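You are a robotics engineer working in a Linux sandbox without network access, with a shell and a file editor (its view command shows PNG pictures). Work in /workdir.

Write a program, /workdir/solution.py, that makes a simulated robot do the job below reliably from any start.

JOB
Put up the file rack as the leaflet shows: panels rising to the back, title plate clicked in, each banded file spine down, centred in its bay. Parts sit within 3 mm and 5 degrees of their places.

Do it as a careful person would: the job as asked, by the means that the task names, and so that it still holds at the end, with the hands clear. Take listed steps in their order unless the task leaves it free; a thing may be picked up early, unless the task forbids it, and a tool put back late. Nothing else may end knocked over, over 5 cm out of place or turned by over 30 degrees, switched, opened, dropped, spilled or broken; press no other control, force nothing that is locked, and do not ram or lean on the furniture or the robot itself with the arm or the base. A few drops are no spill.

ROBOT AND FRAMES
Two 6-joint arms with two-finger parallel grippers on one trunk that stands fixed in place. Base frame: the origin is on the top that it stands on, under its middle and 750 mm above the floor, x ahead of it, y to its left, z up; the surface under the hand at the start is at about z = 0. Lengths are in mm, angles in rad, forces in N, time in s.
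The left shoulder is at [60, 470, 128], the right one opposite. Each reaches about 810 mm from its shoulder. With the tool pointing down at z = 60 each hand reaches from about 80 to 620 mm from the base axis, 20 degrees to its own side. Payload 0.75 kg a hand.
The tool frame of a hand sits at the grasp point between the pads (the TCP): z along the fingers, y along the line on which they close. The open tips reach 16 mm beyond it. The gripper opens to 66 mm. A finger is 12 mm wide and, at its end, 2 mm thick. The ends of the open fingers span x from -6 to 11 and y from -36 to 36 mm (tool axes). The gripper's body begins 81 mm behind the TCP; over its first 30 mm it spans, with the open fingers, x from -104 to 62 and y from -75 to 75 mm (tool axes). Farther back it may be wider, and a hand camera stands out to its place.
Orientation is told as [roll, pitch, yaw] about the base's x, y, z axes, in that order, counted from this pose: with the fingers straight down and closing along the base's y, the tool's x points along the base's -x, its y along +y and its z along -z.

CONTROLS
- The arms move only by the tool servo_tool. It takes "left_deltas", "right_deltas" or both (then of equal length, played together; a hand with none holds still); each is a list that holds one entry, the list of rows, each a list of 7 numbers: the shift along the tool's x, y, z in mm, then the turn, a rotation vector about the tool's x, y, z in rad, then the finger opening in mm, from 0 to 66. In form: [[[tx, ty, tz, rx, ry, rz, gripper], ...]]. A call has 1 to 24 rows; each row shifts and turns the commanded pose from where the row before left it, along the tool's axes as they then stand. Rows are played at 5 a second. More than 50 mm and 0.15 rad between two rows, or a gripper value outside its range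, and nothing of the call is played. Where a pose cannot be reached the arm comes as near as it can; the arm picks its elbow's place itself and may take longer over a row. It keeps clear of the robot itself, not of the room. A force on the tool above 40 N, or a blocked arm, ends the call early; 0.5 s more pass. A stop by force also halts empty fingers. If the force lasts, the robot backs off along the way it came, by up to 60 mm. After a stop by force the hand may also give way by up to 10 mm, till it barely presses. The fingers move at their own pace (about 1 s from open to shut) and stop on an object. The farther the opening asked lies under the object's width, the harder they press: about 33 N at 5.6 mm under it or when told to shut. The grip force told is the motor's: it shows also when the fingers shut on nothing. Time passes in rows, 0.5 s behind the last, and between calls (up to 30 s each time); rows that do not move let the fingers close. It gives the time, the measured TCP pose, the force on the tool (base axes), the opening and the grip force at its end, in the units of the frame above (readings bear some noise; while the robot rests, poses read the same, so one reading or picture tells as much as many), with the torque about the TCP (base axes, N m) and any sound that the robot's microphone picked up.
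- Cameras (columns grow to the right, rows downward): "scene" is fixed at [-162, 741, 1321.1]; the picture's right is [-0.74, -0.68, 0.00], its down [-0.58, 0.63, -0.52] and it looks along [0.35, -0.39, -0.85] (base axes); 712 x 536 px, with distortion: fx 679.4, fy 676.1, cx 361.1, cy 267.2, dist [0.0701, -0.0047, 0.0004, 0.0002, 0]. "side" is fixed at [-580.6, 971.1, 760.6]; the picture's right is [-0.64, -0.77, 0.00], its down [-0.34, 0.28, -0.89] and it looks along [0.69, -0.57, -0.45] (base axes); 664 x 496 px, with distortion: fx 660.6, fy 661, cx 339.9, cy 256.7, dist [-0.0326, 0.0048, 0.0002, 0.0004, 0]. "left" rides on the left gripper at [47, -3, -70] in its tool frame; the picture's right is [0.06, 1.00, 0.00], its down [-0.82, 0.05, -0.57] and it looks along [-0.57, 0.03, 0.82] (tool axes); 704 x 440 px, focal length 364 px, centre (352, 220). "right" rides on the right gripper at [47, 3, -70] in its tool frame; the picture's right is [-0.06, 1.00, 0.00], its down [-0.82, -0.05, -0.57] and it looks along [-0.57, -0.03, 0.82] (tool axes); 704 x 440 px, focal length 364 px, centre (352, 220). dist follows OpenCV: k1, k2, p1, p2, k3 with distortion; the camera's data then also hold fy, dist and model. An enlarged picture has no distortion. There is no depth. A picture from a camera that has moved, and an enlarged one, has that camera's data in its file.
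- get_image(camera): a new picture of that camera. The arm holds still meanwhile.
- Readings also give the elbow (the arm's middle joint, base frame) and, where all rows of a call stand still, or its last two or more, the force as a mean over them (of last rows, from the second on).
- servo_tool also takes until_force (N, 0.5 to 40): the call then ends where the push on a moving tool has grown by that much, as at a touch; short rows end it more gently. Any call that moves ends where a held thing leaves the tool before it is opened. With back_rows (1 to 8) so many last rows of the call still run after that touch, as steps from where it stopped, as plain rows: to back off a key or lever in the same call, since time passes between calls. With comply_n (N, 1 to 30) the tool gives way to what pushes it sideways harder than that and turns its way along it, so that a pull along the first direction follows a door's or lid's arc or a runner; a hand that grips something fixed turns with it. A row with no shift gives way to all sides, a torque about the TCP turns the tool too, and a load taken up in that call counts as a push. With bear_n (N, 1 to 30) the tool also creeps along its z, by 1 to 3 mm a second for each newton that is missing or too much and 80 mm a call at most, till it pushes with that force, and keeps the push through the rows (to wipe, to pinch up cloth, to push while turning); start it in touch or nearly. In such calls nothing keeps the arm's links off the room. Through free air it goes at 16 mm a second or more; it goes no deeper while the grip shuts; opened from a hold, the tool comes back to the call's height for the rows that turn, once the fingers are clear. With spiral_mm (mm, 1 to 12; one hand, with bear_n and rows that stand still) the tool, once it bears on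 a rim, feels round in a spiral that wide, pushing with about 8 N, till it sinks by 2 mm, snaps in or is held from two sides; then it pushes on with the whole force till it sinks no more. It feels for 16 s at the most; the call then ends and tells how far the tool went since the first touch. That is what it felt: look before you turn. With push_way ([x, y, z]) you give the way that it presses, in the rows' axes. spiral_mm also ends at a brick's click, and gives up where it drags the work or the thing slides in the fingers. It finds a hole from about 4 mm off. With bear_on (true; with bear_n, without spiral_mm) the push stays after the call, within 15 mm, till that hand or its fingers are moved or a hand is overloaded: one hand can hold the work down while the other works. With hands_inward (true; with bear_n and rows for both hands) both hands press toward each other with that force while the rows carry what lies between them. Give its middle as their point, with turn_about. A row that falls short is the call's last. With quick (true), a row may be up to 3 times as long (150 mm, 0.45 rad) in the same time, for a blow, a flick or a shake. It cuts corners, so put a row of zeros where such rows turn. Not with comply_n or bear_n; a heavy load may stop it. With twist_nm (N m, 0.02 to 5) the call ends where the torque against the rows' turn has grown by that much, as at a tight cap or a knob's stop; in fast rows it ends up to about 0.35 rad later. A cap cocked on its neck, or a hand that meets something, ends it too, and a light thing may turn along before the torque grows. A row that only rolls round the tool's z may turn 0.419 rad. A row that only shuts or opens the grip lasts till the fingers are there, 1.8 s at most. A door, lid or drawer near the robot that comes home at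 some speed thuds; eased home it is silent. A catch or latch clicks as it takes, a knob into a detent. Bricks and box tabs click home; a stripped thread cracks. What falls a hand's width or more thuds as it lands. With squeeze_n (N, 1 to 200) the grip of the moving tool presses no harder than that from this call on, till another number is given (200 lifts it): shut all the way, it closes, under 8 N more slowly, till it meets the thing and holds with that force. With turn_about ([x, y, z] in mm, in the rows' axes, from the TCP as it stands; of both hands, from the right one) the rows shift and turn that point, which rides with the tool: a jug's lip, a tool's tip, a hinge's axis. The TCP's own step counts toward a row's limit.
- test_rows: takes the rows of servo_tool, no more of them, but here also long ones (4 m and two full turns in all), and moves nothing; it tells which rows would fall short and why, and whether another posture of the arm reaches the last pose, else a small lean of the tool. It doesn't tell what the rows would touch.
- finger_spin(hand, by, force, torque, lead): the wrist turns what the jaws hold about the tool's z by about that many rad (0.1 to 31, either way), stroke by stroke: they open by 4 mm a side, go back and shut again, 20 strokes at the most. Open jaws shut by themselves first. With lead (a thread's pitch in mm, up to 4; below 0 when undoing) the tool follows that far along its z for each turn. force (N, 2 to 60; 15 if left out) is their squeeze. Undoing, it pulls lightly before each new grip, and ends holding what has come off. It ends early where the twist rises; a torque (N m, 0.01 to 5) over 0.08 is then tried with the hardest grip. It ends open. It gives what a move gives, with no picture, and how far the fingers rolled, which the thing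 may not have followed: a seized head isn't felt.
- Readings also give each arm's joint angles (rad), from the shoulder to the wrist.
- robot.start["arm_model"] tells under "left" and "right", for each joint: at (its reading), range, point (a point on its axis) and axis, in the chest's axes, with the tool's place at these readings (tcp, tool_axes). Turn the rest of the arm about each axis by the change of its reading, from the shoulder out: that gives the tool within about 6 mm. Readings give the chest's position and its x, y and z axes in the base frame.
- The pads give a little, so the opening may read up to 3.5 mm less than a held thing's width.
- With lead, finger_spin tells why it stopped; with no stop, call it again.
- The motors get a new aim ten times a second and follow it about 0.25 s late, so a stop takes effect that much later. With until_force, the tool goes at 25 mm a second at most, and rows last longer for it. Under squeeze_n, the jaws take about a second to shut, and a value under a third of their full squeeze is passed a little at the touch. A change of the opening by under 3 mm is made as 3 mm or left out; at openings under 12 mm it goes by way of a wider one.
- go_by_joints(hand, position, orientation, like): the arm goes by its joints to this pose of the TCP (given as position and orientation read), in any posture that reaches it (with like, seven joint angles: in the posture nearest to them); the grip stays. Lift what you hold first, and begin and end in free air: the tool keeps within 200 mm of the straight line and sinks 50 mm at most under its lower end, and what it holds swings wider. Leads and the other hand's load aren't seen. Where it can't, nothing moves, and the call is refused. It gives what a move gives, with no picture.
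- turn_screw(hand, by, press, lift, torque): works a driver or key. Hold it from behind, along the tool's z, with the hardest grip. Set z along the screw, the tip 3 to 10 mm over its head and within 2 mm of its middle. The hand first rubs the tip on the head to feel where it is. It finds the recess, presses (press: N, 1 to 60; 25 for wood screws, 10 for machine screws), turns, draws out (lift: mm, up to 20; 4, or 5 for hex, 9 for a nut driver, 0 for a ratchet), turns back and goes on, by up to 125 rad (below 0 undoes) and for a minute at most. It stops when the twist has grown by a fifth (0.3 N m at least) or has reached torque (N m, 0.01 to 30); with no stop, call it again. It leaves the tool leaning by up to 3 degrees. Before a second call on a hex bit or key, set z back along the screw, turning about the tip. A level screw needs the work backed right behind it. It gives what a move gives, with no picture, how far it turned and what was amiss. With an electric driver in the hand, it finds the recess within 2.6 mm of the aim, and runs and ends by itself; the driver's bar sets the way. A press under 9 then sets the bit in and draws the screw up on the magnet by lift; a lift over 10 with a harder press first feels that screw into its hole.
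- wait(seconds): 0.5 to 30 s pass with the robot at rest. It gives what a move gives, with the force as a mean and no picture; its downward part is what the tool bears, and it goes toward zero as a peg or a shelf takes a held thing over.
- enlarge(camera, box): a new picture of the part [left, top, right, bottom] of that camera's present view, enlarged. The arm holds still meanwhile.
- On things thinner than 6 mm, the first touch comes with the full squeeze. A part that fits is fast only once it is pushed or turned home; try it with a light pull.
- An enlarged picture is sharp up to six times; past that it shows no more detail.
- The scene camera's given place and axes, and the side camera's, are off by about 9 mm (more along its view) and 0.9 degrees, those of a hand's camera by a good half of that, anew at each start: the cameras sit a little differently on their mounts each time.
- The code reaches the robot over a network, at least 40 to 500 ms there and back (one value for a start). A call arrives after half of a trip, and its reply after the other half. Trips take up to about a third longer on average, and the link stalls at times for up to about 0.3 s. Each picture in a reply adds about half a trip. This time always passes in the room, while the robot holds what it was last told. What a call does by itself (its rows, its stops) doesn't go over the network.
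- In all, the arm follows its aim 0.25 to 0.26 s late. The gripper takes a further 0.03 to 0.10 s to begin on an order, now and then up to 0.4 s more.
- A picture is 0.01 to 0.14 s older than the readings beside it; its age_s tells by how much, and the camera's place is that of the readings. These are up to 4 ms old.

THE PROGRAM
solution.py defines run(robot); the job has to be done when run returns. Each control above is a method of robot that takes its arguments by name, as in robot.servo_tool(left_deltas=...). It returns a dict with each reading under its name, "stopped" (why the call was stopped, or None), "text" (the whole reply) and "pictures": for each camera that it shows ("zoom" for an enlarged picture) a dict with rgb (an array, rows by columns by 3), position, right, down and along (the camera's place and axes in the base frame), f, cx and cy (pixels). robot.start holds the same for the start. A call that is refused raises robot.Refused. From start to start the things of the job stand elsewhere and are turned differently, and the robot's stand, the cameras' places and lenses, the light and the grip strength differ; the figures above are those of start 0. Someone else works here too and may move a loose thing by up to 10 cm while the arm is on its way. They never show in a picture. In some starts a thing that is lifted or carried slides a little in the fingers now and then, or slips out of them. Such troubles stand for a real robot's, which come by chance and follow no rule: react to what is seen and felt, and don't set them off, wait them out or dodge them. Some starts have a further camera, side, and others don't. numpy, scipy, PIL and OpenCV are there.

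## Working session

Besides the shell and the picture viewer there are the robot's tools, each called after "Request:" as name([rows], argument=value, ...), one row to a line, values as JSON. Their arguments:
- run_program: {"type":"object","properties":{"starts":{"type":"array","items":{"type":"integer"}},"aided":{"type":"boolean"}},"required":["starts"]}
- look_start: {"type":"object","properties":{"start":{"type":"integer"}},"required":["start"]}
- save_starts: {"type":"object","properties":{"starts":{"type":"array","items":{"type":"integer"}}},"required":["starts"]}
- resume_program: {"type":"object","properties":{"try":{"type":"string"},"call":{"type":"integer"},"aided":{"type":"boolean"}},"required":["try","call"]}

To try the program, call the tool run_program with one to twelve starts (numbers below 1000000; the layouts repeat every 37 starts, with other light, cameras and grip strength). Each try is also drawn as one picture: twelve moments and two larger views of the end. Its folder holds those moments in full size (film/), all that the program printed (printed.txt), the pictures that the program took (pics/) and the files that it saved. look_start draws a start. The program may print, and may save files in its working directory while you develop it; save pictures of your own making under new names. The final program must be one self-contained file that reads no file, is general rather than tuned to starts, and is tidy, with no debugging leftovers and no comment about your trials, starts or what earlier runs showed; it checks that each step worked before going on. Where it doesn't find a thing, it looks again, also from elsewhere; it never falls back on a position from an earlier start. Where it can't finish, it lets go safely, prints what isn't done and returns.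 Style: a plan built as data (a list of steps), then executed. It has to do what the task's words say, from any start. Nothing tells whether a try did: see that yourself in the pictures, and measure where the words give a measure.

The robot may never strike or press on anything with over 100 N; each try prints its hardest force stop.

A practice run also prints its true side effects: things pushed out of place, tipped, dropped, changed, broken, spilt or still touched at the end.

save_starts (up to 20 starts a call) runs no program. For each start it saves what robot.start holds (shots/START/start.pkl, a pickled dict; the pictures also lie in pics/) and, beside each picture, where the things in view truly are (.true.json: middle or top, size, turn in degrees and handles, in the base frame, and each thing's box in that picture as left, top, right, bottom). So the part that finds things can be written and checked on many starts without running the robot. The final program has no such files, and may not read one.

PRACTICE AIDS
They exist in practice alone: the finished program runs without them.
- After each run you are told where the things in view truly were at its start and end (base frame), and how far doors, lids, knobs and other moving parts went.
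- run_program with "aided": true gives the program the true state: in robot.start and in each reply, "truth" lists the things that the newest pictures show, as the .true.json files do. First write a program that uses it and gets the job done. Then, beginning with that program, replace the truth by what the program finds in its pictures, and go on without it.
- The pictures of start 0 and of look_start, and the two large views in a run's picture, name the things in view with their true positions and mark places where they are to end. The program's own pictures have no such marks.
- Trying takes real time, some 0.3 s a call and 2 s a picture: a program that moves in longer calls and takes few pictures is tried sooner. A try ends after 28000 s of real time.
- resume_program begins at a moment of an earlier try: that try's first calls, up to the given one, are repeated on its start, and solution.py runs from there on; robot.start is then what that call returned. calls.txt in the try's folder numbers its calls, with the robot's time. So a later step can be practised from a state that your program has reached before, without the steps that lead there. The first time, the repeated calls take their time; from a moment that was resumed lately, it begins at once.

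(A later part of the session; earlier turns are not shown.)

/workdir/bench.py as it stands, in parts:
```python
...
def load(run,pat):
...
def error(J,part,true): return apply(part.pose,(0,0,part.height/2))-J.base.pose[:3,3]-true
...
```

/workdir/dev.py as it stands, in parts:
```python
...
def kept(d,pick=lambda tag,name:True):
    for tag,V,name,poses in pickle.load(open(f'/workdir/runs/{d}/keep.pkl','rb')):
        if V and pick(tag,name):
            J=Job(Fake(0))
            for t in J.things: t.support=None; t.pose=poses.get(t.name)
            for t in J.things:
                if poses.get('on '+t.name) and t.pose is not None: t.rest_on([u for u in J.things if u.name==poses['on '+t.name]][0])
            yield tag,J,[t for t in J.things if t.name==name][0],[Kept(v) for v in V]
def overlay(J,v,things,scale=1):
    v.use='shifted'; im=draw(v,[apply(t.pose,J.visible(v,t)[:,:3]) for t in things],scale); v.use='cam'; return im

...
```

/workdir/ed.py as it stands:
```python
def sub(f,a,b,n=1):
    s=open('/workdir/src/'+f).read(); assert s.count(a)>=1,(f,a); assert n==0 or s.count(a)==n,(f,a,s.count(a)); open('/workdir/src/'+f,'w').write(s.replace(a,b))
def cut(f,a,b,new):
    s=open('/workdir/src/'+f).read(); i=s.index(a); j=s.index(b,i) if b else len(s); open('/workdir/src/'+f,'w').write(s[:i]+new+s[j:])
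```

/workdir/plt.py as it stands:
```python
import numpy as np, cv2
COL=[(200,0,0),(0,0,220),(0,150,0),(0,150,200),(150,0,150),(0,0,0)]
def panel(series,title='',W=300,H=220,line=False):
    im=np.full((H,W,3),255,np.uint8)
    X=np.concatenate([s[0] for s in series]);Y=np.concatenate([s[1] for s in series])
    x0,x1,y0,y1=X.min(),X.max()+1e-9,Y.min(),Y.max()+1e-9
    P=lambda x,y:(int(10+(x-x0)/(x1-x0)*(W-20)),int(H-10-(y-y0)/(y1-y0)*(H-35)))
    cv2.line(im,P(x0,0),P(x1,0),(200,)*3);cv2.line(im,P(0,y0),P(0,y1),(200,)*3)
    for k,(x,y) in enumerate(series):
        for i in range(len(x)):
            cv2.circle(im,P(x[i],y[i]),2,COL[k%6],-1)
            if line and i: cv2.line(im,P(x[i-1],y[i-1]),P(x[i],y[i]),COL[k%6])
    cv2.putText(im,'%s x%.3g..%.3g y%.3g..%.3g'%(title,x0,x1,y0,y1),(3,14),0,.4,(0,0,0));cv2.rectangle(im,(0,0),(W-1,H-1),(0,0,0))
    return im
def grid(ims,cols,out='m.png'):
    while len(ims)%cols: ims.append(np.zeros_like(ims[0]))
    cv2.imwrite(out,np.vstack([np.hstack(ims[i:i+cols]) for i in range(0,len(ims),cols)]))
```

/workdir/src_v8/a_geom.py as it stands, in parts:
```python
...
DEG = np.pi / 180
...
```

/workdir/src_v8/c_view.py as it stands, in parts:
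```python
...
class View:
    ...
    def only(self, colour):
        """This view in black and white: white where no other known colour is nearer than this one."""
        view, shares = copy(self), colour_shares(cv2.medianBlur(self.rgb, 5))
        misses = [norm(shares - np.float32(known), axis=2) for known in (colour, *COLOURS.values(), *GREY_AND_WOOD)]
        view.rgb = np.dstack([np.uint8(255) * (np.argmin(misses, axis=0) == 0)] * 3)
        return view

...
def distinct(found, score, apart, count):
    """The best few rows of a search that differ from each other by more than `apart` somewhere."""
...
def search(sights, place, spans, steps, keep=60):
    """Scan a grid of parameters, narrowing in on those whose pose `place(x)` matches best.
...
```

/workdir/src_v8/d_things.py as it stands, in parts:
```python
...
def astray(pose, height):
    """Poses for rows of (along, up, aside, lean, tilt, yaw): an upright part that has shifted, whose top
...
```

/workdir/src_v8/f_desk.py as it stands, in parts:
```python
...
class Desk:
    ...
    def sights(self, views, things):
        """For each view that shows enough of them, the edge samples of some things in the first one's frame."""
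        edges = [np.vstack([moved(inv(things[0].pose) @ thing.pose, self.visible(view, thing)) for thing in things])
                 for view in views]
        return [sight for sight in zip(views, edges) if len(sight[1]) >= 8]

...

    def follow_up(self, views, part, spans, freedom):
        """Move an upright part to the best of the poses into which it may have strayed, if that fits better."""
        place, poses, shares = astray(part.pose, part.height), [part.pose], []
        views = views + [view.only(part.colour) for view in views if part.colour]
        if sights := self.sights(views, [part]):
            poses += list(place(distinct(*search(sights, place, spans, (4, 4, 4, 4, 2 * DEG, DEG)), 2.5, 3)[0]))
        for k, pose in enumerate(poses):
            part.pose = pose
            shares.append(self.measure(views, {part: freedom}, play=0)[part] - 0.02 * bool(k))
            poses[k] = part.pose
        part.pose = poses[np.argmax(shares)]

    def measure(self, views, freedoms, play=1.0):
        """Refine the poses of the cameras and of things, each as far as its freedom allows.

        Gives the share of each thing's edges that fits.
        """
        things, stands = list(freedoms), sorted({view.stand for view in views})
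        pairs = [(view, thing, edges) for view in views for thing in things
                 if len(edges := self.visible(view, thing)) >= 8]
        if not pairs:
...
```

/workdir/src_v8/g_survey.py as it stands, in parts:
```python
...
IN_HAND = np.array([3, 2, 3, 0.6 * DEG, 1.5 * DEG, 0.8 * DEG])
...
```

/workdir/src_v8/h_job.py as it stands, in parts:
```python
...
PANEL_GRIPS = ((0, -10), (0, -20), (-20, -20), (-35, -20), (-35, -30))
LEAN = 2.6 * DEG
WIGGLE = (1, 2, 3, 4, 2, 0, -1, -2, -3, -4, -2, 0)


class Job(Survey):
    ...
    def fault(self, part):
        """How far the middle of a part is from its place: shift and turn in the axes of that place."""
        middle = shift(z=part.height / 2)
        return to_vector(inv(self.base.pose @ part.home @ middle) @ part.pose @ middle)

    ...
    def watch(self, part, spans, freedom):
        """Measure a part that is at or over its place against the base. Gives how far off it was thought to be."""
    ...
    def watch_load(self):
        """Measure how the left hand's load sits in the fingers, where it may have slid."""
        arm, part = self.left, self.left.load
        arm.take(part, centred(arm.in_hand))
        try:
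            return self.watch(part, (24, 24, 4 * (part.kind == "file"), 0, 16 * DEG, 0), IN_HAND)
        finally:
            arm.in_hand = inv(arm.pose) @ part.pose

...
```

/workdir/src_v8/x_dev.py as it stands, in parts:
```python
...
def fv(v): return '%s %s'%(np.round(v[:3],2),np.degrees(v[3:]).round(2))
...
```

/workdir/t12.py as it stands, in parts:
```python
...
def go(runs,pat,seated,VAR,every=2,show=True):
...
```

```bash
cd /workdir; for s in 104 55; do echo "##### $s"; cut -c1-170 runs/029_start$s/dev.txt | grep -v "^  post\|^  found\|^    stand\|^    down" | grep -v "watch \(yellow\|purple\|orange\|blue\)" | head -150; done; cat bench.py t12.py
```

```text
##### 104
== find the base 0 0 0.0 1
  cal [0.98 0.91 0.99 0.99 0.98 0.95 0.95 0.98 0.99 0.96] [-1.11  0.05 -0.33  1.26 -0.81 -1.81] [ 0.24  0.25 -0.1  -2.34  1.37 -0.53]
  cal base err [-0.5 -2.8]
== find the files 0 28 66.0 13
  files [0.05 0.08 0.02 0.16] [0.   0.76 0.81 0.69 0.79]
== find the panels 0 38 82.5 16
  panels (2, 3, 0, 4, 1) [0.99 0.97 0.97 0.96 0.98 0.95]
== find the title plate 0 46 94.3 19
== mark off the rest of the desk 0 50 106.8 23
== make room for the files 0 50 106.8 23
  room base sh 0.90/0.90 err [ 0.1 -3.2]
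    room [ 0.   30.81] [ 1.35 -0.34  0.08]
    room 33.1 [-0.75 31.84 -1.18]
== put in the 170 mm panel 0 67 145.4 25
  hover [0.98] 170 mm sh 0.00/0.98 err [ 5.1 -0.5 -0.3] t4
  watch 170 mm sh 0.97/0.74 err [ 1.  -0.8  1.2] t4 fault [-2.64 -1.04 52.16] [ 0.15 -3.34  0.18]
Could not put in the 170 mm panel: the 170 mm panel or the base is not where it should be.
== put in the 170 mm panel 1 90 188.6 29
  watch 170 mm sh 0.98/0.89 err [0.9 0.1 0.9] t4 fault [-1.19 -2.12 51.91] [-0.13 -3.83  0.39]
    enter [ 4.18 -0.65 23.36] [ 4.45 -0.27 13.75] [ 4.45 -0.27 13.75]
    level [-0.52 -1.38 12.27]
    in [2.44 1.08 0.42]
  watch 170 mm sh 0.98/0.90 err [0.4 0.1 0.5] t0 lean 0 fault [0.6  0.37 0.5 ] [-0.27 -0.06  0.01]
== make room for the files 0 116 230.7 33
== put in the 150 mm panel 0 116 230.7 33
  hover [0.91] 150 mm sh 0.00/0.91 err [ 5.6 -0.1  0.2] t0
  watch 150 mm sh 0.98/0.93 err [ 0.7 -0.3  0.1] t4 fault [-0.77 -2.28 52.11] [ 0.29 -3.65  0.04]
    enter [ 4.14  0.29 22.82] [ 3.9  -0.02 14.74] [ 3.9  -0.02 14.74]
    level [-0.6  -0.79 10.83]
    in [0.47 1.68 1.18]
  watch 150 mm sh 0.94/0.96 err [-0.2 -0.6  1.1] t0 lean 00 fault [ 1.58 -0.2   1.11] [-0.02  0.02 -0.09]
== put in the 130 mm panel 0 150 297.4 39
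  hover [0.94] 130 mm sh 0.00/0.94 err [ 5.  -0.4  0.3] t0
  watch 130 mm sh 0.99/0.92 err [0.4 0.  1.2] t4 fault [ 0.96 -2.58 53.22] [ 0.03 -4.01 -0.06]
    enter [ 4.3   0.25 23.69] [ 3.84  0.65 15.44] [ 3.84  0.65 15.44]
    level [-1.41  0.36 11.29]
    in [-0.01  1.41  1.59]
  watch 130 mm sh 0.99/0.99 err [ 0.8 -0.6  0.7] t2 lean 002 fault [0.62 1.78 0.71] [-1.79  0.04 -0.03]
== put in the 110 mm panel 0 185 367.7 47
  hover [1.] 110 mm sh 0.00/1.00 err [ 5.8  0.6 -0.1] t0
  watch 110 mm sh 0.98/0.96 err [0.8 0.3 0.7] t4 fault [ 0.8  -3.21 52.65] [ 0.06 -3.57 -0.01]
    enter [ 4.48  0.23 23.22] [ 3.15  0.11 15.84] [ 3.15  0.11 15.84]
    level [-1.02  0.06 12.04]
    in [0.63 0.92 0.03]
  watch 110 mm sh 0.97/0.97 err [0.3 0.6 0. ] t0 lean 0020 fault [0.45 0.35 0.01] [-0.27  0.04 -0.09]
== put in the 90 mm panel 0 217 434.4 56
  hover [1.] 90 mm  sh 0.00/1.00 err [ 5.1  0.1 -0.4] t0
  watch 90 mm  sh 0.96/0.94 err [0.3 1.1 0.6] t4 fault [ 2.41 -2.68 52.64] [ 0.51 -3.76  0.39]
    enter [ 4.39 -0.04 23.07] [ 4.56 -0.3  14.95] [ 4.56 -0.3  14.95]
    level [-1.14 -0.47 10.92]
    in [ 0.41  0.56 -0.1 ]
  watch 90 mm  sh 0.95/1.00 err [-0.2  0.1 -0.2] t0 lean 00200 fault [ 0.28 -0.17 -0.15] [-0.09  0.13 -0.06]
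== put in the title plate 0 250 502.6 64
  hover [0.98] title  sh 0.00/0.98 err [ 3.7  2.8 -0.3] t0
  watch title  sh 0.93/1.00 err [ 1.5  2.5 -0.3] t4 fault [ 2.46  0.79 41.66] [ 0.28 -3.35  0.53]
    enter [ 4.11 -0.25 15.02] [5.06 0.55 7.12] [5.06 0.55 7.12]
    level [-1.25  0.64  2.55]
   #271 ['heard: snap']
    press 4 52.4 [-2.7 10.  16.8]
  watch title  sh 0.94/0.99 err [-0.2  1.6 -0.1] t0 lean 00000 fault [-0.49  0.11 -0.06] [-0.25  0.15 -0.  ]
== click the title plate in 0 276 550.3 69
== straighten the panels 0 276 550.3 69
  watch 170 mm sh 0.93/0.95 err [0.4 0.2 0.1] t0 lean 00000 fault [0.39 0.45 0.1 ] [-0.13  0.08  0.02]
  watch 150 mm sh 0.89/0.99 err [0.2 0.1 0.4] t0 lean 00000 fault [1.   0.2  0.43] [-0.07  0.05 -0.16]
== fetch the yellow file 0 291 579.8 78
  hover [0.91 1.  ] yellow sh 0.00/0.91 err [-3.3 -2.7 -0.1] t0
== put in the yellow file 0 318 646.5 83
  hover [0.96 1.  ] yellow sh 0.00/0.96 err [ 0.5 -0.6 -2.1] t0
== fetch the purple file 0 369 749.0 108
  hover [0.89] purple sh 0.00/0.89 err [-3.3 -1.7  0.5] t0
== put in the purple file 0 392 816.3 116
  hover [0.91 1.  ] purple sh 0.00/0.91 err [ 2.4  0.3 -1.5] t0
== fetch the orange file 0 453 936.0 146
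  hover [0.95 0.83] orange sh 0.00/0.95 err [-2.8  2.   1.3] t0
== put in the orange file 0 473 995.3 152
  hover [0.98] orange sh 0.00/0.98 err [ 0.7  3.9 -1.4] t0
== fetch the blue file 0 546 1136.0 189
  hover [0.77] blue f sh 0.00/0.77 err [-2.7  1.1  0.8] t0
== put in the blue file 0 570 1201.5 194
  hover [0.93] blue f sh 0.00/0.93 err [ 1.   4.1 -1.2] t0
== clear the hands 0 641 1336.6 228
The rack is put up.
##### 55
== find the base 0 0 0.0 1
  cal [0.99 0.9  1.   0.99 0.9  0.99 0.92 0.99 0.98 0.99] [ 0.71 -0.02 -0.01  0.53  0.84  1.46] [-0.94 -0.26 -0.2   3.18 -0.65  4.54]
  cal base err [3.5 3.7]
== find the files 0 33 75.4 13
  files [0.01 0.16 0.01 0.08] [0.   0.83 0.82 0.76 0.85]
== find the panels 0 43 92.5 16
  panels (2, 3, 0, 4, 1) [0.91 0.91 0.98 0.97 0.95 0.98]
== find the title plate 0 51 106.0 19
== mark off the rest of the desk 0 55 117.4 21
== make room for the files 0 55 117.4 21
  room base sh 0.94/0.94 err [3.6 3.9]
    room [ 0.   29.02] [-0.07 -0.34 -0.29]
    room 33.1 [-1.2  29.59 -0.82]
== put in the 170 mm panel 0 74 159.0 22
  hover [1.] 170 mm sh 0.00/1.00 err [-3.2  0.4 -0.7] t4
  watch 170 mm sh 0.96/0.91 err [-0.1 -0.5  0.7] t4 fault [-1.05  0.91 53.65] [ 0.23 -3.9  -0.09]
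    enter [ 3.43  0.23 22.71] [ 3.93 -0.16 14.38] [ 3.93 -0.16 14.38]
    level [-0.62 -1.17 11.6 ]
    in [1.36 1.28 1.91]
  watch 170 mm sh 0.96/0.97 err [0.4 0.4 0.7] t2 lean 2 fault [-0.05 -2.56  0.74] [ 1.7  -0.09 -0.04]
== make room for the files 0 108 224.2 26
== put in the 150 mm panel 0 108 224.2 26
  hover [1.] 150 mm sh 0.00/1.00 err [-3.4 -0.1 -0.4] t0
  watch 150 mm sh 0.96/0.96 err [-0.8 -0.3  1.2] t4 fault [ 0.07 -0.77 54.23] [ 0.18 -3.9  -0.12]
    enter [ 4.26  0.07 23.18] [ 3.9  -0.35 16.46] [ 3.9  -0.35 16.46]
    level [ 0.58 -0.09 11.09]
    in [1.78 2.19 2.08]
  watch 150 mm sh 0.92/0.98 err [-0.1  1.   1.2] t0 lean 30 fault [-0.1  -0.09  1.16] [ 0.37 -0.3  -0.13]
== put in the 130 mm panel 0 142 295.7 33
  hover [1.] 130 mm sh 0.00/1.00 err [-2.   0.4 -0.5] t0
  watch 130 mm sh 0.94/0.97 err [0.2 0.5 1.2] t4 fault [-0.48 -0.84 53.18] [-0.26 -4.24 -0.25]
    enter [ 4.45 -0.26 22.68] [ 4.06 -0.74 14.86] [ 4.06 -0.74 14.86]
    level [-0.49  0.32 11.32]
    in [0.08 1.42 1.8 ]
  watch 130 mm sh 0.94/0.99 err [0.1 0.5 0.6] t0 lean 300 fault [0.44 0.08 0.65] [-0.   -0.22 -0.1 ]
== put in the 110 mm panel 0 177 367.8 39
  hover [1.] 110 mm sh 0.00/1.00 err [-2.2 -0.9 -0.2] t0
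  watch 110 mm sh 0.93/0.98 err [ 0.2 -0.7  0.5] t4 fault [-2.14  0.2  52.47] [ 0.05 -3.83 -0.23]
    enter [ 4.07 -0.55 23.96] [ 4.42 -0.5  15.23] [ 4.42 -0.5  15.23]
    level [-0.69 -0.3  11.07]
    in [-0.01  0.18  1.07]
  watch 110 mm sh 0.91/1.00 err [-0.  -0.3  0.1] t0 lean 3000 fault [ 0.46 -0.    0.13] [-0.19 -0.   -0.05]
== put in the 90 mm panel 0 212 440.5 47
  hover [1.] 90 mm  sh 0.00/1.00 err [-2.7 -0.9 -0.4] t0
  watch 90 mm  sh 0.93/0.86 err [ 2.5  0.3 -2.6] t4 fault [-1.82  0.48 48.39] [ 0.17 -3.03  0.36]
    enter [ 5.25  1.33 23.51] [ 3.75  0.45 15.44] [ 3.75  0.45 15.44]
    level [-1.22  1.22 15.19]
  watch 90 mm  sh 0.92/0.97 err [0.3 0.  0.3] t5 fault [ 4.67 -1.67 59.3 ] [ 0.77 -5.4  -0.67]
  watch 90 mm  sh 0.93/0.99 err [ 0.5 -0.1  0.3] t4 fault [-1.16 -0.53 33.33] [-0.77 -3.4  -0.26]
  watch 90 mm  sh 0.91/0.81 err [-0.7  1.9  0.6] t5 fault [ 1.8  -0.64 48.6 ] [ 1.02 -5.49 -0.14]
    enter [ 2.78 -0.3  22.11] [ 3.61  0.69 16.74] [ 3.61  0.69 16.74]
    level [-0.64  0.05 11.57]
    in [-0.31  1.08  4.12]
  watch 90 mm  sh 0.90/0.99 err [-0.4 -0.7  0. ] t0 lean 30000 fault [ 0.37 -0.43  0.  ] [-0.07 -0.06 -0.11]
== put in the title plate 0 275 571.9 66
  hover [0.98] title  sh 0.00/0.98 err [-3.5 -3.8 -0.4] t0
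  watch title  sh 0.97/1.00 err [ 0.7  1.  -0.3] t4 fault [-1.62  1.   40.67] [ 0.55 -3.83 -0.18]
    enter [ 4.43 -0.23 15.39] [4.41 0.21 6.95] [4.41 0.21 6.95]
    level [-0.75 -0.1   2.74]
   #297 ['heard: snap']
    press 4 52.7 [ 1.   3.1 13.5]
  watch title  sh 0.95/1.00 err [-0.   0.1 -0.5] t0 lean 30000 fault [-1.01  0.24 -0.54] [-0.25 -0.12 -0.14]
== click the title plate in 0 302 620.9 70
== straighten the panels 0 302 620.9 70
  watch 170 mm sh 0.85/0.94 err [ 1.2  1.6 -0.3] t3 lean 30000 fault [-1.53  4.16 -0.27] [-2.57  0.04  0.09]
  watch 170 mm sh 0.92/0.95 err [ 1.2  1.9 -0.4] t3 lean 30000 fault [-1.55  4.15 -0.38] [-2.54  0.07  0.08]
  watch 170 mm sh 0.90/0.96 err [ 1.3  2.1 -0.2] t0 lean 00000 fault [-1.8   0.33 -0.2 ] [-0.04  0.09  0.04]
  watch 150 mm sh 0.92/0.99 err [0.1 0.3 0.1] t0 lean 00000 fault [0.24 0.08 0.08] [-0.05  0.03 -0.08]
== fetch the yellow file 0 349 715.4 82
  hover [0.98 1.   0.8 ] yellow sh 0.00/0.98 err [-2.  -3.2 -0.3] t0
   #362 ['stopped in row 16 (right hand): the held thing left the tool; the commanded pose is now the measured one']
Could not fetch the yellow file: the right arm was stopped: stopped in row 16 (right hand): the held thing left the tool; the commanded pose is now the measured one.
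== fetch the yellow file 1 366 765.2 89
  desk yellow sh 0.00/0.88 err [ 1.1 -4.8 -0.5] t0
== put in the yellow file 0 374 783.3 91
  hover [0.93] yellow sh 0.00/0.93 err [ 1.6 -5.1  2.4] t0
== fetch the purple file 0 426 887.3 112
  hover [0.85 0.84] purple sh 0.00/0.85 err [-0.5 -4.9 -1.5] t0
== put in the purple file 0 449 953.5 118
  hover [1.] purple sh 0.00/1.00 err [ 0.6 -1.9 -1.1] t0
Could not put in the purple file: the purple file does not stand in the middle of its bay.
== put in the purple file 1 519 1098.1 150
== fetch the orange file 0 575 1205.9 178
  hover [0.96 0.62] orange sh 0.00/0.96 err [-1.1 -5.8 -1.2] t0
== put in the orange file 0 595 1265.7 183
  hover [0.98 0.93] orange sh 0.00/0.98 err [ 3.8 -4.2 -2. ] t0
== fetch the blue file 0 670 1408.2 212
  hover [0.96] blue f sh 0.00/0.96 err [ 5.1 -5.9  2.5] t0
== put in the blue file 0 692 1469.7 216
  hover [1.] blue f sh 0.00/1.00 err [ 2.3  3.6 -1.2] t0
== clear the hands 0 740 1559.1 234
The rack is put up.
"""cases of watch() rebuilt with the raw camera poses"""
from dev import *
import dev,sys,hashlib
dev.NOTE=lambda *a:0
def build(run):
    f=f'runs/{run}/cases.pkl'
    if os.path.exists(f): return pickle.load(open(f,'rb'))
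    S=pickle.load(open(f'runs/{run}/states.pkl','rb')); st=pickle.loads(S[max(S)])
    rb=Fake(0); rb.start=dict(st['start']); rb.start['pictures']={k:{**p,'rgb':np.zeros(p['rgb'],np.uint8)} for k,p in st['start']['pictures'].items()}
    A={s:Arm(rb,s) for s in('left','right')}
    for s,a in A.items(): a.offset,a.mount,a.told_mount=[st['arms'][s][k] for k in('offset','mount','told_mount')]
    H={hashlib.md5(d['rgb'].tobytes()).digest():{k:v for k,v in d.items() if k!='rgb'} for d in pics(run)}
    K=pickle.load(open(f'runs/{run}/keep.pkl','rb')); lines=[l for l in open(f'runs/{run}/dev.txt') if l.startswith('  watch')]
    out=[]; it=iter(lines)
    for i,(tag,V,name,poses) in enumerate(K):
        if tag!='watch': continue
        l=next(it); a=A['right']
        for v in V:
            d=H[hashlib.md5(v['rgb'].tobytes()).digest()]
            v['cam']=v['shifted']=a.fk(a.ik(camera_pose(d)@inv(a.told_mount))+a.offset)@a.mount
        out.append((l,V,name,poses,K[i-1][3],K[i-1][0]))
    pickle.dump(out,open(f,'wb')); return out
def load(run,pat):
    post=None; final={}
    for l,V,name,poses,prev,ptag in build(run):
        if ptag.lower()=='post': post=prev['base']
        J=Job(Fake(0)); by={t.name:t for t in J.things}; part=by[name]
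        err=np.array(re.search(r'err \[([^\]]*)\]',l).group(1).split(),float)
        for t in J.things: t.support=None; t.pose=poses.get(t.name)
        for t in J.things:
            if poses.get('on '+t.name) and t.pose is not None: t.rest_on(by[poses['on '+t.name]])
        true=apply(part.pose,(0,0,part.height/2))-J.base.pose[:3,3]-err
        part.pose=shift(*-err)@part.pose
        if part.kind=='file' and 'lean' in l:
            final[name]=inv(J.base.pose)@part.pose
        for n,T in final.items():
            if n!=name and by[n].support is J.base: by[n].local=T; J.seat(by[n])
        loc=inv(J.base.pose)@part.pose
        J.base.pose=post; part.pose=post@loc
        if re.match(pat,name) and int(re.search(r' t(\d+)',l).group(1))<12:
            V=[Kept(v) for v in V]; J.views_of=lambda p,V=V:V
            yield J,part,V,true,err,l
def error(J,part,true): return apply(part.pose,(0,0,part.height/2))-J.base.pose[:3,3]-true
RUNS=['028_start%d'%s for s in (38,55,57,101,102,103,104,105)]
if __name__=='__main__':
    for r in RUNS: print(r,len(build(r)))
from bench import *
def go(runs,pat,seated,VAR,every=2,show=True):
  rng=np.random.default_rng(0); R={k:[] for k in VAR}; N={k:0 for k in VAR}
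  for run in runs:
    for k,(J,part,V,true,e0,l) in enumerate([c for c in load(run,pat) if ('lean' in c[-1])==seated]):
        if k%every or abs(e0[2])>12: continue
        saved=[(t,t.local) for t in J.things]; row=[]
        d=flat_pose(rng.normal()*1.5,rng.normal()*1.5,rng.normal()*.4*DEG)
        if not seated:
            big=rng.uniform()<.4; h=shift(z=part.height)
            d=h@to_pose(np.r_[rng.normal()*2+big*rng.uniform(-15,15),rng.normal()*(2.5 if part.kind=='file' else 1.2),rng.normal()*1.5+big*rng.uniform(-12,8),rng.normal()*.4*DEG,(rng.normal()+big*rng.uniform(-9,9))*DEG,rng.normal()*.5*DEG])@inv(h)
        for name,opts in VAR.items():
            old={k:getattr(dev,k) for k in opts}; vars(dev).update(opts)
            for t,x in saved: t.local=x
            for v in V: v.error=np.eye(4)
            part.pose=part.pose@d; t0=time.time(); got=[]
            def note(tag,J,p,shares,views): got.append((error(J,part,true),shares[J.base],shares[part]))
            dev.NOTE=note
            with suppress(Trouble):
                if not seated: J.left.load=part; J.left.in_hand=np.eye(4); J.left.take=lambda *a:0; J.watch_load()
                elif part.kind=='file': J.off_centre(part)
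                else: J.check_plate(part)
            vars(dev).update(old)
            e,sb,sp=got[0]; R[name].append(e); row.append('%17s %.2f/%.2f %.1fs'%(e.round(1),sb,sp,time.time()-t0)); N[name]+=sb<.7 or sp<.75
        if show and (show is True or max(abs(R[n][-1]).max() for n in VAR)>show): print(run[9:],part.name[:3],'%17s'%e0,re.search(r'sh \S+',l).group(0),' | '.join(row),flush=True)
  for k,E in R.items(): E=np.array(E); print(k,len(E),'mean',E.mean(0),'sd',E.std(0),'max',abs(E).max(0),'refused',N[k],flush=True)
FILES='yellow|purple|orange|blue'; PLATES=r'\d|title'
if __name__=='__main__':
    go(RUNS,FILES,sys.argv[1]=='0',{'contact':{},'no':{'CONTACT':False}},show=1.8)
```

```bash
cd /workdir; cat dev.py; cat > t16.py <<'E'
from bench import *
for run,pat in (('029_start101','90'),('029_start102','110'),('029_start55','90'),('029_start104','170')):
    for J,part,V,true,e0,l in load(run,pat):
        print(run,l.strip()[:150])
        if 'lean' in l: continue
        J.left.load=part; J.left.in_hand=np.eye(4); J.left.take=lambda *a:0
        got=[]
        def note(tag,J,p,shares,views): got.append((error(J,part,true).round(1),round(shares[J.base],2),round(shares[part],2),fv(J.fault(part))))
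        dev.NOTE=note
        with suppress(Trouble): J.watch_load()
        print('     ',got)
E
python t16.py
```

```text
import glob,pickle,json,os
src=''.join(open(f).read() for f in sorted(glob.glob('/workdir/src/[a-x]*.py')))
exec(compile(src,'src','exec'))
class Fake:
    Refused=RuntimeError
    def __init__(s,n): s.start=pickle.load(open(f'/workdir/shots/{n}/start.pkl','rb'))
import time
def dataset(d):
    st,V,tr=pickle.load(open(f'/workdir/runs/{d}/views.pkl','rb'))
    rb=Fake(0); rb.start=st; A={s:Arm(rb,s) for s in ('left','right')}; out=[]
    for tag,side,gap,p in V:
        A[side].gap=gap; v=View(p,A[side]); v.tag=tag; out.append(v)
    return A,out,tr
def draw(v,items,scale=1,mask=False):
    im=np.ascontiguousarray(v.rgb.astype(np.uint8)[...,::-1])
    if mask: im[v.free==0]//=2
    im=cv2.resize(im,None,fx=scale,fy=scale,interpolation=cv2.INTER_CUBIC)
    for k,P in enumerate(items):
        for u in (v.project(apply(inv(v.pose),P))+.5)*scale-.5:
            if abs(u).max()<5000: cv2.circle(im,(int(u[0]*16),int(u[1]*16)),12,[(0,255,0),(255,0,255),(255,255,0),(0,0,255),(0,255,255)][k%5],-1,cv2.LINE_AA,4)
    return im
from plt import grid
def calibrated(d):
    A,V,tr=dataset(d); f=f'/workdir/runs/{d}/cal.pkl'; base=make_base()
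    if not os.path.exists(f):
        for a in A.values(): calibrate_mount(a,[v for v in V if v.arm is a])
        c=tr['slotted rack base']['centre']; Z=[]
        for v in V:
            if v.tag in('base','find'):
                sh,P,e=sight_base(v,base,flat_pose(c[0]+10,c[1]-20,0),72); print(round(sh,2),end=' ')
                if sh>.75: Z.append((v,P,e))
        B,sh=calibrate_joints(Z); print(sh,B[:2,3]-c[:2])
        pickle.dump((B,[(a.offset,a.mount) for a in A.values()]),open(f,'wb'))
    base.pose,Q=pickle.load(open(f,'rb'))
    for a,(o,m) in zip(A.values(),Q): a.offset,a.mount=o,m
    for v in V: v.free=v.beside_fingers()
    return A,V,tr,base
DS=['011_start20','011_start26','011_start32','011_start1','011_start23']
class Sim(Fake):
    """kinematic stand-in: follows rows exactly"""
    def __init__(s,n):
        Fake.__init__(s,n); s.arms={k:Arm(s,k) for k in ('left','right')}; s.rows=0
    def servo_tool(s,**k):
        r={'stopped':None,'text':''}
        for side,a in s.arms.items():
            for row in k.get(side+'_deltas',[[]])[0]:
                a.aim=a.aim@to_pose(row[:6]); a.gap=row[6]; s.rows+=1; q=a.ik(a.aim)
                a.angles=np.clip(a.angles,q+a.lag_terms(q,np.ones(6))@a.lag,q+a.lag_terms(q,-np.ones(6))@a.lag)
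            q=a.angles; r[side+'_joint angles']=np.insert(q*(1 if side=='right' else a.MIRROR),2,0); r[side+'_position']=a.fk(q)[:3,3]; r[side+'_finger_gap']=a.gap; r[side+'_force']=[0,0,0]
        return r
def truth(s):
    T={}
    for f in glob.glob(f'/workdir/shots/{s}/pics/*.true.json'):
        for t in json.load(open(f))['things']: T[t['name']]=t
    return T
def tpose(T,name,z=0):
    t=[t for n,t in T.items() if n.startswith(name)][0]; return flat_pose(*t['centre'][:2],(t['yaw']+90)*DEG)@shift(z=z)
STARTS=sorted(map(int,os.listdir('/workdir/shots')))
class Loose(View):
    def __init__(s,d): s.__dict__.update(d); s.images={'free':s.mask}
    pose=property(lambda s:s.__dict__.get('shifted',s.cam))
def keep(d): return [(k[0],[Loose(v) for v in k[1]],*k[2:]) for k in pickle.load(open(f'/workdir/runs/{d}/keep.pkl','rb'))]
class Kept(View):
    def __init__(s,d):
        s.__dict__.update(d); s.free=np.unpackbits(d['mask'])[:s.size.prod()].reshape(s.size[::-1]); s.maps={}
        s.others=[(T,Solid(P)) for T,P in d['others']]; s.angles=to_vector(s.cam); s.stand=tuple(s.angles.round(3)); s.use="cam"; s.error=np.eye(4)
    pose=property(lambda s:getattr(s,s.use)@s.error)
def kept(d,pick=lambda tag,name:True):
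    for tag,V,name,poses in pickle.load(open(f'/workdir/runs/{d}/keep.pkl','rb')):
        if V and pick(tag,name):
            J=Job(Fake(0))
            for t in J.things: t.support=None; t.pose=poses.get(t.name)
            for t in J.things:
                if poses.get('on '+t.name) and t.pose is not None: t.rest_on([u for u in J.things if u.name==poses['on '+t.name]][0])
            yield tag,J,[t for t in J.things if t.name==name][0],[Kept(v) for v in V]
def overlay(J,v,things,scale=1):
    v.use='shifted'; im=draw(v,[apply(t.pose,J.visible(v,t)[:,:3]) for t in things],scale); v.use='cam'; return im

from PIL import Image
def pics(run):
    out=[]
    for f in sorted(glob.glob(f'/workdir/runs/{run}/pics/*.png')):
        if '000_' in f: continue
        d=json.load(open(f[:-3]+'json')); d['rgb']=np.array(Image.open(f).convert('RGB')); d['side']='left' if 'left' in f[-12:] else 'right'; d['file']=f; out.append(d)
    return out
def replay(run):
    n=int(run.split('start')[1]); rb=Fake(n); rb.truth=truth(n); J=Job(rb); it=iter(pics(run))
    def look(arm,*a):
        d=next(it); assert d['side']==arm.side; return View(d,arm)
    J.look=look; J.rest=lambda a:0
    return J
029_start101 watch 90 mm  sh 0.94/0.87 err [ 0.7  0.7 -1.8] t3 fault [ 2.58  0.79 49.2 ] [ 0.18 -2.9   0.33]
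      [(array([ 0.8,  0.7, -1.8]), np.float64(0.96), np.float64(0.86), '[ 2.63  0.85 49.19] [ 0.13 -2.89  0.32]')]
029_start101 watch 90 mm  sh 0.87/0.48 err [-0.  -0.  -5.1] t9 lean 00009 fault [-4.62 -0.03  3.87] [ 0.01 -0.78 -0.01]
029_start101 watch 90 mm  sh 0.88/0.99 err [-0.2  0.5 -0.1] t9 fault [-5.3  -0.25  8.93] [-0.39 -8.88 -0.24]
      [(array([-0.1,  0.4, -0.2]), np.float64(0.92), np.float64(0.99), '[-5.21 -0.19  8.79] [-0.3  -8.92 -0.29]')]
029_start101 watch 90 mm  sh 0.96/0.97 err [-0.5  0.7  0.4] t4 fault [ 3.53 -1.48 53.38] [ 0.46 -4.07 -0.6 ]
      [(array([-0.5,  0.7,  0.4]), np.float64(0.96), np.float64(0.97), '[ 3.53 -1.48 53.38] [ 0.47 -4.07 -0.6 ]')]
029_start101 watch 90 mm  sh 0.96/0.97 err [-0.4  0.3  0.1] t0 lean 00000 fault [-0.11 -0.37  0.07] [-0.05 -0.22  0.02]
029_start102 watch 110 mm sh 0.97/0.84 err [-0.7  0.6  2.8] t4 fault [-2.7   0.35 54.85] [-0.6  -2.73  0.42]
      [(array([ 0.7, -0. ,  1.1]), np.float64(0.98), np.float64(0.94), '[-2.03  1.78 53.13] [-0.39 -4.29 -0.55]')]
029_start102 watch 110 mm sh 0.95/0.79 err [-0.9  2.6 -3.6] t7 fault [ 0.2   1.07 48.35] [-0.27 -6.97 -0.22]
      [(array([ 0.2, -0.5,  1.6]), np.float64(0.99), np.float64(0.96), '[ 3.35  2.11 53.54] [ 0.14 -6.93 -1.1 ]')]
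029_start102 watch 110 mm sh 0.97/0.95 err [ 0.7 -0.8  1.2] t4 fault [ 3.59  1.64 43.22] [ 0.52 -3.73 -1.04]
      [(array([ 0.7, -0.8,  1.2]), np.float64(0.97), np.float64(0.95), '[ 3.62  1.64 43.24] [ 0.51 -3.72 -1.04]')]
029_start102 watch 110 mm sh 0.96/0.95 err [0.1 0.1 0.4] t0 lean 0020 fault [-0.27  0.11  0.43] [-0.18 -0.04  0.18]
029_start55 watch 90 mm  sh 0.93/0.86 err [ 2.5  0.3 -2.6] t4 fault [-1.82  0.48 48.39] [ 0.17 -3.03  0.36]
      [(array([ 0.3, -0.8,  0.9]), np.float64(0.93), np.float64(0.97), '[-0.78 -1.76 51.91] [ 0.64 -3.96 -0.26]')]
029_start55 watch 90 mm  sh 0.92/0.97 err [0.3 0.  0.3] t5 fault [ 4.67 -1.67 59.3 ] [ 0.77 -5.4  -0.67]
      [(array([ 0.3, -0.3,  0.3]), np.float64(0.93), np.float64(0.97), '[ 4.63 -1.65 59.28] [ 0.76 -5.42 -0.69]')]
029_start55 watch 90 mm  sh 0.93/0.99 err [ 0.5 -0.1  0.3] t4 fault [-1.16 -0.53 33.33] [-0.77 -3.4  -0.26]
      [(array([ 0.5, -0.5,  0.3]), np.float64(0.93), np.float64(0.99), '[-1.17 -0.54 33.34] [-0.77 -3.41 -0.27]')]
029_start55 watch 90 mm  sh 0.91/0.81 err [-0.7  1.9  0.6] t5 fault [ 1.8  -0.64 48.6 ] [ 1.02 -5.49 -0.14]
      [(array([-0.1, -0.9,  0. ]), np.float64(0.92), np.float64(0.95), '[ 4.42 -0.02 48.04] [ 0.74 -4.76  0.27]')]
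029_start55 watch 90 mm  sh 0.90/0.99 err [-0.4 -0.7  0. ] t0 lean 30000 fault [ 0.37 -0.43  0.  ] [-0.07 -0.06 -0.11]
029_start104 watch 170 mm sh 0.97/0.74 err [ 1.  -0.8  1.2] t4 fault [-2.64 -1.04 52.16] [ 0.15 -3.34  0.18]
      [(array([ 0.8, -0.7,  1.8]), np.float64(0.95), np.float64(0.75), '[-2.65 -1.22 52.81] [ 0.02 -3.69  0.17]')]
029_start104 watch 170 mm sh 0.98/0.89 err [0.9 0.1 0.9] t4 fault [-1.19 -2.12 51.91] [-0.13 -3.83  0.39]
      [(array([0.9, 0.1, 0.9]), np.float64(0.98), np.float64(0.89), '[-1.19 -2.12 51.91] [-0.13 -3.83  0.39]')]
029_start104 watch 170 mm sh 0.98/0.90 err [0.4 0.1 0.5] t0 lean 0 fault [0.6  0.37 0.5 ] [-0.27 -0.06  0.01]
029_start104 watch 170 mm sh 0.93/0.95 err [0.4 0.2 0.1] t0 lean 00000 fault [0.39 0.45 0.1 ] [-0.13  0.08  0.02]
```

```bash
cd /workdir; cat > t17.py <<'E'
from dev import *
ims=[]
for run,nm,k in (('029_start101','90',0),('029_start102','110',0)):
    tag,J,part,V=[c for c in kept(run,lambda t,n:t=='watch' and n.startswith(nm))][k]
    for v in V[::2]: ims.append(overlay(J,v,[part],1))
grid(ims,2)
E
cat plt.py | head -30; python t17.py
```

```text
import numpy as np, cv2
COL=[(200,0,0),(0,0,220),(0,150,0),(0,150,200),(150,0,150),(0,0,0)]
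def panel(series,title='',W=300,H=220,line=False):
    im=np.full((H,W,3),255,np.uint8)
    X=np.concatenate([s[0] for s in series]);Y=np.concatenate([s[1] for s in series])
    x0,x1,y0,y1=X.min(),X.max()+1e-9,Y.min(),Y.max()+1e-9
    P=lambda x,y:(int(10+(x-x0)/(x1-x0)*(W-20)),int(H-10-(y-y0)/(y1-y0)*(H-35)))
    cv2.line(im,P(x0,0),P(x1,0),(200,)*3);cv2.line(im,P(0,y0),P(0,y1),(200,)*3)
    for k,(x,y) in enumerate(series):
        for i in range(len(x)):
            cv2.circle(im,P(x[i],y[i]),2,COL[k%6],-1)
            if line and i: cv2.line(im,P(x[i-1],y[i-1]),P(x[i],y[i]),COL[k%6])
    cv2.putText(im,'%s x%.3g..%.3g y%.3g..%.3g'%(title,x0,x1,y0,y1),(3,14),0,.4,(0,0,0));cv2.rectangle(im,(0,0),(W-1,H-1),(0,0,0))
    return im
def grid(ims,cols,out='m.png'):
    while len(ims)%cols: ims.append(np.zeros_like(ims[0]))
    cv2.imwrite(out,np.vstack([np.hstack(ims[i:i+cols]) for i in range(0,len(ims),cols)]))
```

View /workdir/m.png

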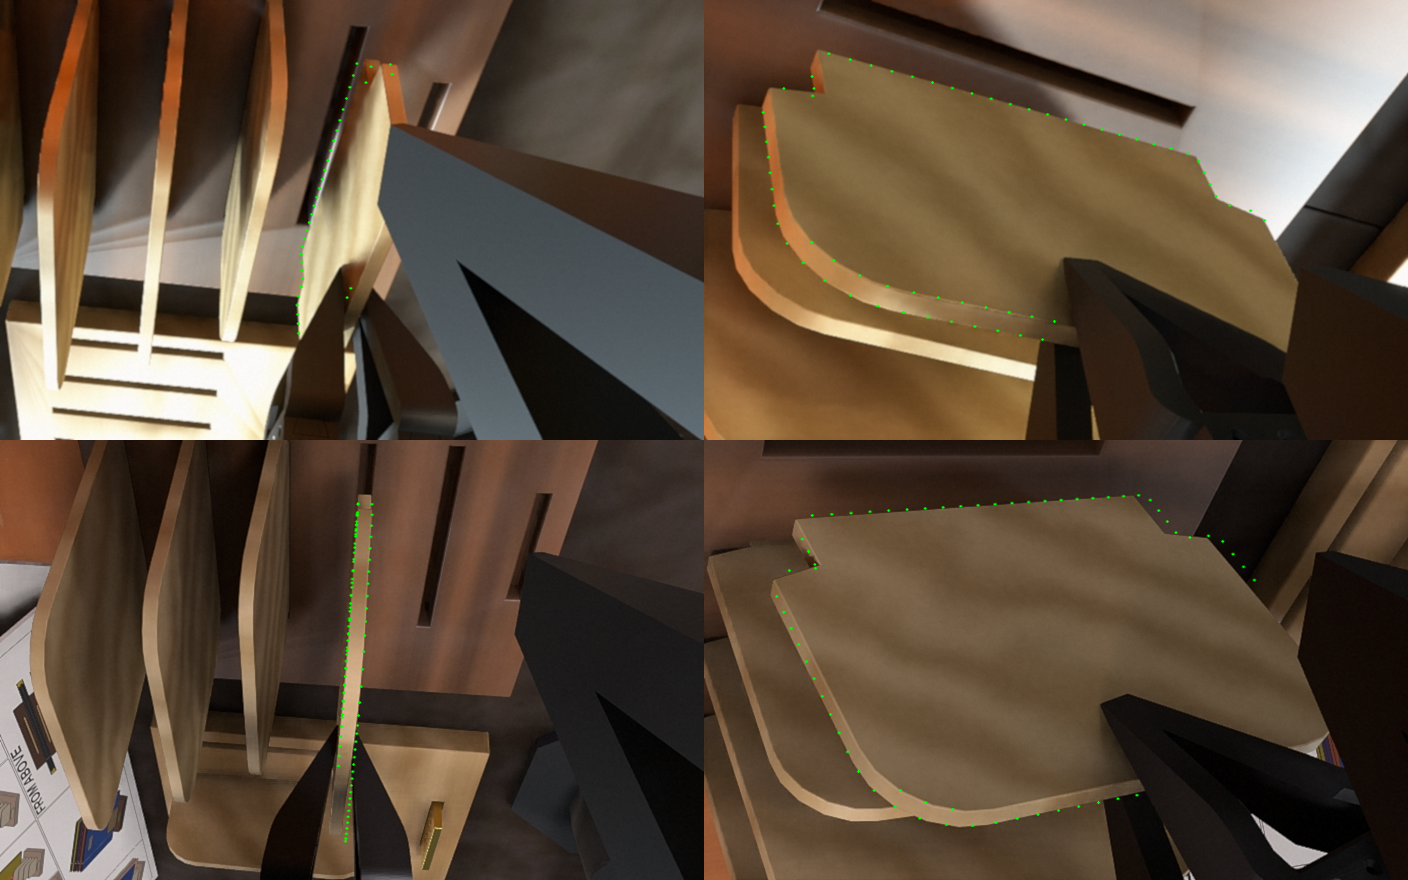

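```bash
cd /workdir; cat ed.py; python - <<'E'
from ed import *
sub('h_job','''return self.watch(part, (24, 24, 4 * (part.kind == "file"), 0, 16 * DEG, 0), IN_HAND)''','''return self.watch(part, (24, 24, ASIDE * (part.kind != "title"), 0, 16 * DEG, YAW), IN_HAND)''')
sub('h_job','LEAN = 2.6 * DEG\n','LEAN = 2.6 * DEG\nASIDE, YAW, HYP, APART = 0, 0, 3, 2.5\n')
sub('f_desk','2.5, 3)[0]))','APART, HYP)[0]))')
E
cat > t18.py <<'E'
from t12 import *
R29=['029_start%d'%s for s in (101,102,104,105,55,110)]
if __name__=='__main__':
  h=int(sys.argv[1])
  go(R29[3*h:3*h+3],r'\d',False,{'old':{},'aside':{'ASIDE':4},'aside+yaw':{'ASIDE':4,'YAW':DEG}},every=1,show=1.8)
E
sed -i 's/rng.normal()\*(2.5 if part.kind==.file. else 1.2)/rng.normal()*2.2/; s/rng.normal()\*.5\*DEG\])/rng.normal()*.7*DEG])/' t12.py
(python t18.py 0 > o0.txt 2>&1 &  python t18.py 1 > o1.txt 2>&1; wait); cat o0.txt o1.txt
```

```text
def sub(f,a,b,n=1):
    s=open('/workdir/src/'+f).read(); assert s.count(a)>=1,(f,a); assert n==0 or s.count(a)==n,(f,a,s.count(a)); open('/workdir/src/'+f,'w').write(s.replace(a,b))
def cut(f,a,b,new):
    s=open('/workdir/src/'+f).read(); i=s.index(a); j=s.index(b,i) if b else len(s); open('/workdir/src/'+f,'w').write(s[:i]+new+s[j:])
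Traceback (most recent call last):
  File "/workdir/t18.py", line 5, in <module>
    go(R29[3*h:3*h+3],r'\d',False,{'old':{},'aside':{'ASIDE':4},'aside+yaw':{'ASIDE':4,'YAW':DEG}},every=1,show=1.8)
    ~~^^^^^^^^^^^^^^^^^^^^^^^^^^^^^^^^^^^^^^^^^^^^^^^^^^^^^^^^^^^^^^^^^^^^^^^^^^^^^^^^^^^^^^^^^^^^^^^^^^^^^^^^^^^^^^
  File "/workdir/t12.py", line 13, in go
    old={k:getattr(dev,k) for k in opts}; vars(dev).update(opts)
           ~~~~~~~^^^^^^^
AttributeError: module 'dev' has no attribute 'ASIDE'
Traceback (most recent call last):
  File "/workdir/t18.py", line 5, in <module>
    go(R29[3*h:3*h+3],r'\d',False,{'old':{},'aside':{'ASIDE':4},'aside+yaw':{'ASIDE':4,'YAW':DEG}},every=1,show=1.8)
    ~~^^^^^^^^^^^^^^^^^^^^^^^^^^^^^^^^^^^^^^^^^^^^^^^^^^^^^^^^^^^^^^^^^^^^^^^^^^^^^^^^^^^^^^^^^^^^^^^^^^^^^^^^^^^^^^
  File "/workdir/t12.py", line 13, in go
    old={k:getattr(dev,k) for k in opts}; vars(dev).update(opts)
           ~~~~~~~^^^^^^^
AttributeError: module 'dev' has no attribute 'ASIDE'Traceback (most recent call last):
  File "<stdin>", line 2, in <module>
  File "/workdir/ed.py", line 2, in sub
    s=open('/workdir/src/'+f).read(); assert s.count(a)>=1,(f,a); assert n==0 or s.count(a)==n,(f,a,s.count(a)); open('/workdir/src/'+f,'w').write(s.replace(a,b))
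      ~~~~^^^^^^^^^^^^^^^^^^^
FileNotFoundError: [Errno 2] No such file or directory: '/workdir/src/h_job'
```

```bash
cd /workdir; python - <<'E'
from ed import *
sub('h_job.py','''return self.watch(part, (24, 24, 4 * (part.kind == "file"), 0, 16 * DEG, 0), IN_HAND)''','''return self.watch(part, (24, 24, ASIDE * (part.kind != "title"), 0, 16 * DEG, YAW), IN_HAND)''')
sub('h_job.py','LEAN = 2.6 * DEG\n','LEAN = 2.6 * DEG\nASIDE, YAW, HYP, APART = 0, 0, 3, 2.5\n')
sub('f_desk.py','2.5, 3)[0]))','APART, HYP)[0]))')
E
(timeout 550 python t18.py 0 > o0.txt 2>&1 & timeout 550 python t18.py 1 > o1.txt 2>&1; wait); cat o0.txt o1.txt
```

```text
102 130  [ 0.4 -0.9  1.8] sh 0.98/0.93  [-3.8 -3.7  1.1] 0.96/0.66 3.1s |  [ 0.5 -0.9  1.8] 0.98/0.93 4.0s |  [ 0.5 -0.9  1.8] 0.98/0.93 7.0s
102 110  [-0.7  0.6  2.8] sh 0.97/0.84  [ 1.8  0.8 -2.5] 0.94/0.72 4.7s |  [ 0.7 -0.   1.1] 0.98/0.94 3.4s | [  0.6 -15.7   2.8] 0.97/0.83 5.3s
104 170  [ 1.  -0.8  1.2] sh 0.97/0.74  [ 0.8 -0.8  2. ] 0.96/0.74 2.2s |  [ 1.  -0.8  1.2] 0.97/0.75 3.4s |  [ 5.2  8.3 -1.8] 0.97/0.77 5.1s
104 170     [0.9 0.1 0.9] sh 0.98/0.89  [-0.   3.1  1.1] 0.97/0.60 1.6s |     [0.9 0.1 0.9] 0.98/0.89 1.8s |     [0.9 0.1 0.9] 0.98/0.89 7.6s
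104 90      [0.3 1.1 0.6] sh 0.96/0.94 [ -3.  -14.5   7.4] 0.95/0.61 2.3s |  [-0.  -2.8  1.3] 0.96/0.80 2.3s |     [0.3 0.9 0.6] 0.96/0.94 2.8s
old 20 mean [-0.16 -0.96  0.99] sd [1.24 3.35 1.77] max [ 3.76 14.51  7.41] refused 6
aside 20 mean [ 0.16 -0.46  0.87] sd [0.57 0.77 0.63] max [1.01 2.82 1.76] refused 0
aside+yaw 20 mean [ 0.38 -0.6   0.77] sd [1.22 3.98 0.95] max [ 5.18 15.68  2.76] refused 0
105 90   [-0.4 -0.2  0.8] sh 0.93/0.98 [ -4.3  13.4 -22.1] 0.94/0.60 3.8s |  [-0.4 -0.2  0.8] 0.93/0.98 3.8s |  [-0.4 -0.2  0.8] 0.93/0.98 6.3s
55 170  [-0.1 -0.5  0.7] sh 0.96/0.91  [ 3.   9.1 -3.1] 0.96/0.71 2.7s |  [-0.2 -0.5  0.7] 0.96/0.91 3.5s |  [-0.2 -0.5  0.7] 0.96/0.91 6.9s
55 90   [ 2.5  0.3 -2.6] sh 0.93/0.86  [-4.2 -3.4 -2.1] 0.94/0.66 3.8s |  [ 0.3 -0.8  0.9] 0.93/0.97 4.5s |  [ 0.3 -0.8  0.9] 0.93/0.97 6.2s
55 90      [0.3 0.  0.3] sh 0.92/0.97  [ 4.1  1.3 -5.1] 0.92/0.87 5.2s |  [ 0.4 -0.3  0.3] 0.93/0.97 4.4s |  [ 0.4 -0.3  0.3] 0.93/0.97 7.6s
old 18 mean [-0.1   1.11 -1.2 ] sd [1.89 3.82 5.34] max [ 4.33 13.37 22.09] refused 3
aside 18 mean [ 0.   -0.26  0.74] sd [0.36 0.63 0.44] max [0.77 1.26 1.57] refused 0
aside+yaw 18 mean [-0.   -0.26  0.74] sd [0.36 0.63 0.44] max [0.77 1.26 1.57] refused 0
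```

```bash
cd /workdir; python - <<'E'
from ed import *
cut('f_desk.py','    def follow_up','    def measure','''    def follow_up(self, views, part, spans, freedom):
        """Move an upright part to the best of the poses into which it may have strayed, if that fits better."""
        views = views + [view.only(part.colour) for view in views if part.colour]
        for _ in range(PASSES):
            place, poses, shares = astray(part.pose, part.height), [part.pose], []
            if sights := self.sights(views, [part]):
                poses += list(place(distinct(*search(sights, place, spans, (4, 4, 4, 4, 2 * DEG, DEG)), APART, HYP)[0]))
            for k, pose in enumerate(poses):
                part.pose = pose
                shares.append(self.measure(views, {part: freedom}, play=0)[part] - 0.02 * bool(k))
                poses[k] = part.pose
            part.pose = poses[np.argmax(shares)]
            if max(shares) > 0.9 or not np.argmax(shares) + FIRST:
                return

''')
sub('h_job.py','ASIDE, YAW, HYP, APART = 0, 0, 3, 2.5','ASIDE, YAW, HYP, APART, PASSES, FIRST = 4, 0, 3, 2.5, 1, 1')
E
cat > t18.py <<'E'
from t12 import *
R29=['029_start%d'%s for s in (101,102,104,105,55,110)]
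if __name__=='__main__':
  h=int(sys.argv[1])
  go(R29[3*h:3*h+3]*2,r'\d',False,{'1':{},'2':{'PASSES':2},'2,5':{'PASSES':2,'HYP':5,'APART':4}},every=1,show=1.8)
E
(timeout 570 python t18.py 0 > o0.txt 2>&1 & timeout 570 python t18.py 1 > o1.txt 2>&1; wait); cat o0.txt o1.txt
```

```text
104 90      [0.3 1.1 0.6] sh 0.96/0.94  [-0.  -2.8  1.3] 0.96/0.80 6.2s |  [-0.  -2.8  1.3] 0.96/0.80 5.0s |  [-0.  -2.8  1.3] 0.96/0.80 6.1s
102 110  [-0.7  0.6  2.8] sh 0.97/0.84  [-0.7  3.   3.1] 0.97/0.85 5.7s |  [-0.7  3.   3.1] 0.97/0.85 3.9s |  [-0.7  3.   3.1] 0.97/0.85 5.4s
102 110  [-0.9  2.6 -3.6] sh 0.95/0.79  [-1.5 -5.4  4.6] 0.95/0.78 4.8s |  [-1.5 -5.4  4.6] 0.95/0.78 4.3s |  [ 4.6  2.2 -3.6] 0.89/0.83 4.1s
104 170     [0.9 0.1 0.9] sh 0.98/0.89     [0.8 0.1 1.4] 0.97/0.75 2.7s |  [ 0.7 -0.2  1. ] 0.98/0.73 4.9s |  [ 4.6  9.  -2.3] 0.97/0.81 5.9s
104 150  [ 0.7 -0.3  0.1] sh 0.98/0.93  [-1.7  0.6  3.2] 0.96/0.70 4.4s |  [ 0.7 -0.5  0. ] 0.97/0.95 4.7s |  [ 0.7 -0.4  0. ] 0.97/0.95 4.5s
1 40 mean [ 0.02 -0.38  1.07] sd [0.67 1.2  0.97] max [1.7  5.4  4.56] refused 2
2 40 mean [ 0.08 -0.41  0.98] sd [0.62 1.18 0.92] max [1.46 5.4  4.56] refused 2
2,5 40 mean [0.33 0.01 0.7 ] sd [1.13 1.73 1.11] max [4.63 9.02 3.62] refused 1
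1 36 mean [-0.   -0.27  0.75] sd [0.36 0.63 0.43] max [0.77 1.27 1.58] refused 0
2 36 mean [-0.   -0.27  0.75] sd [0.36 0.63 0.43] max [0.77 1.27 1.58] refused 0
2,5 36 mean [-0.01 -0.27  0.75] sd [0.36 0.63 0.43] max [0.77 1.27 1.58] refused 0
```

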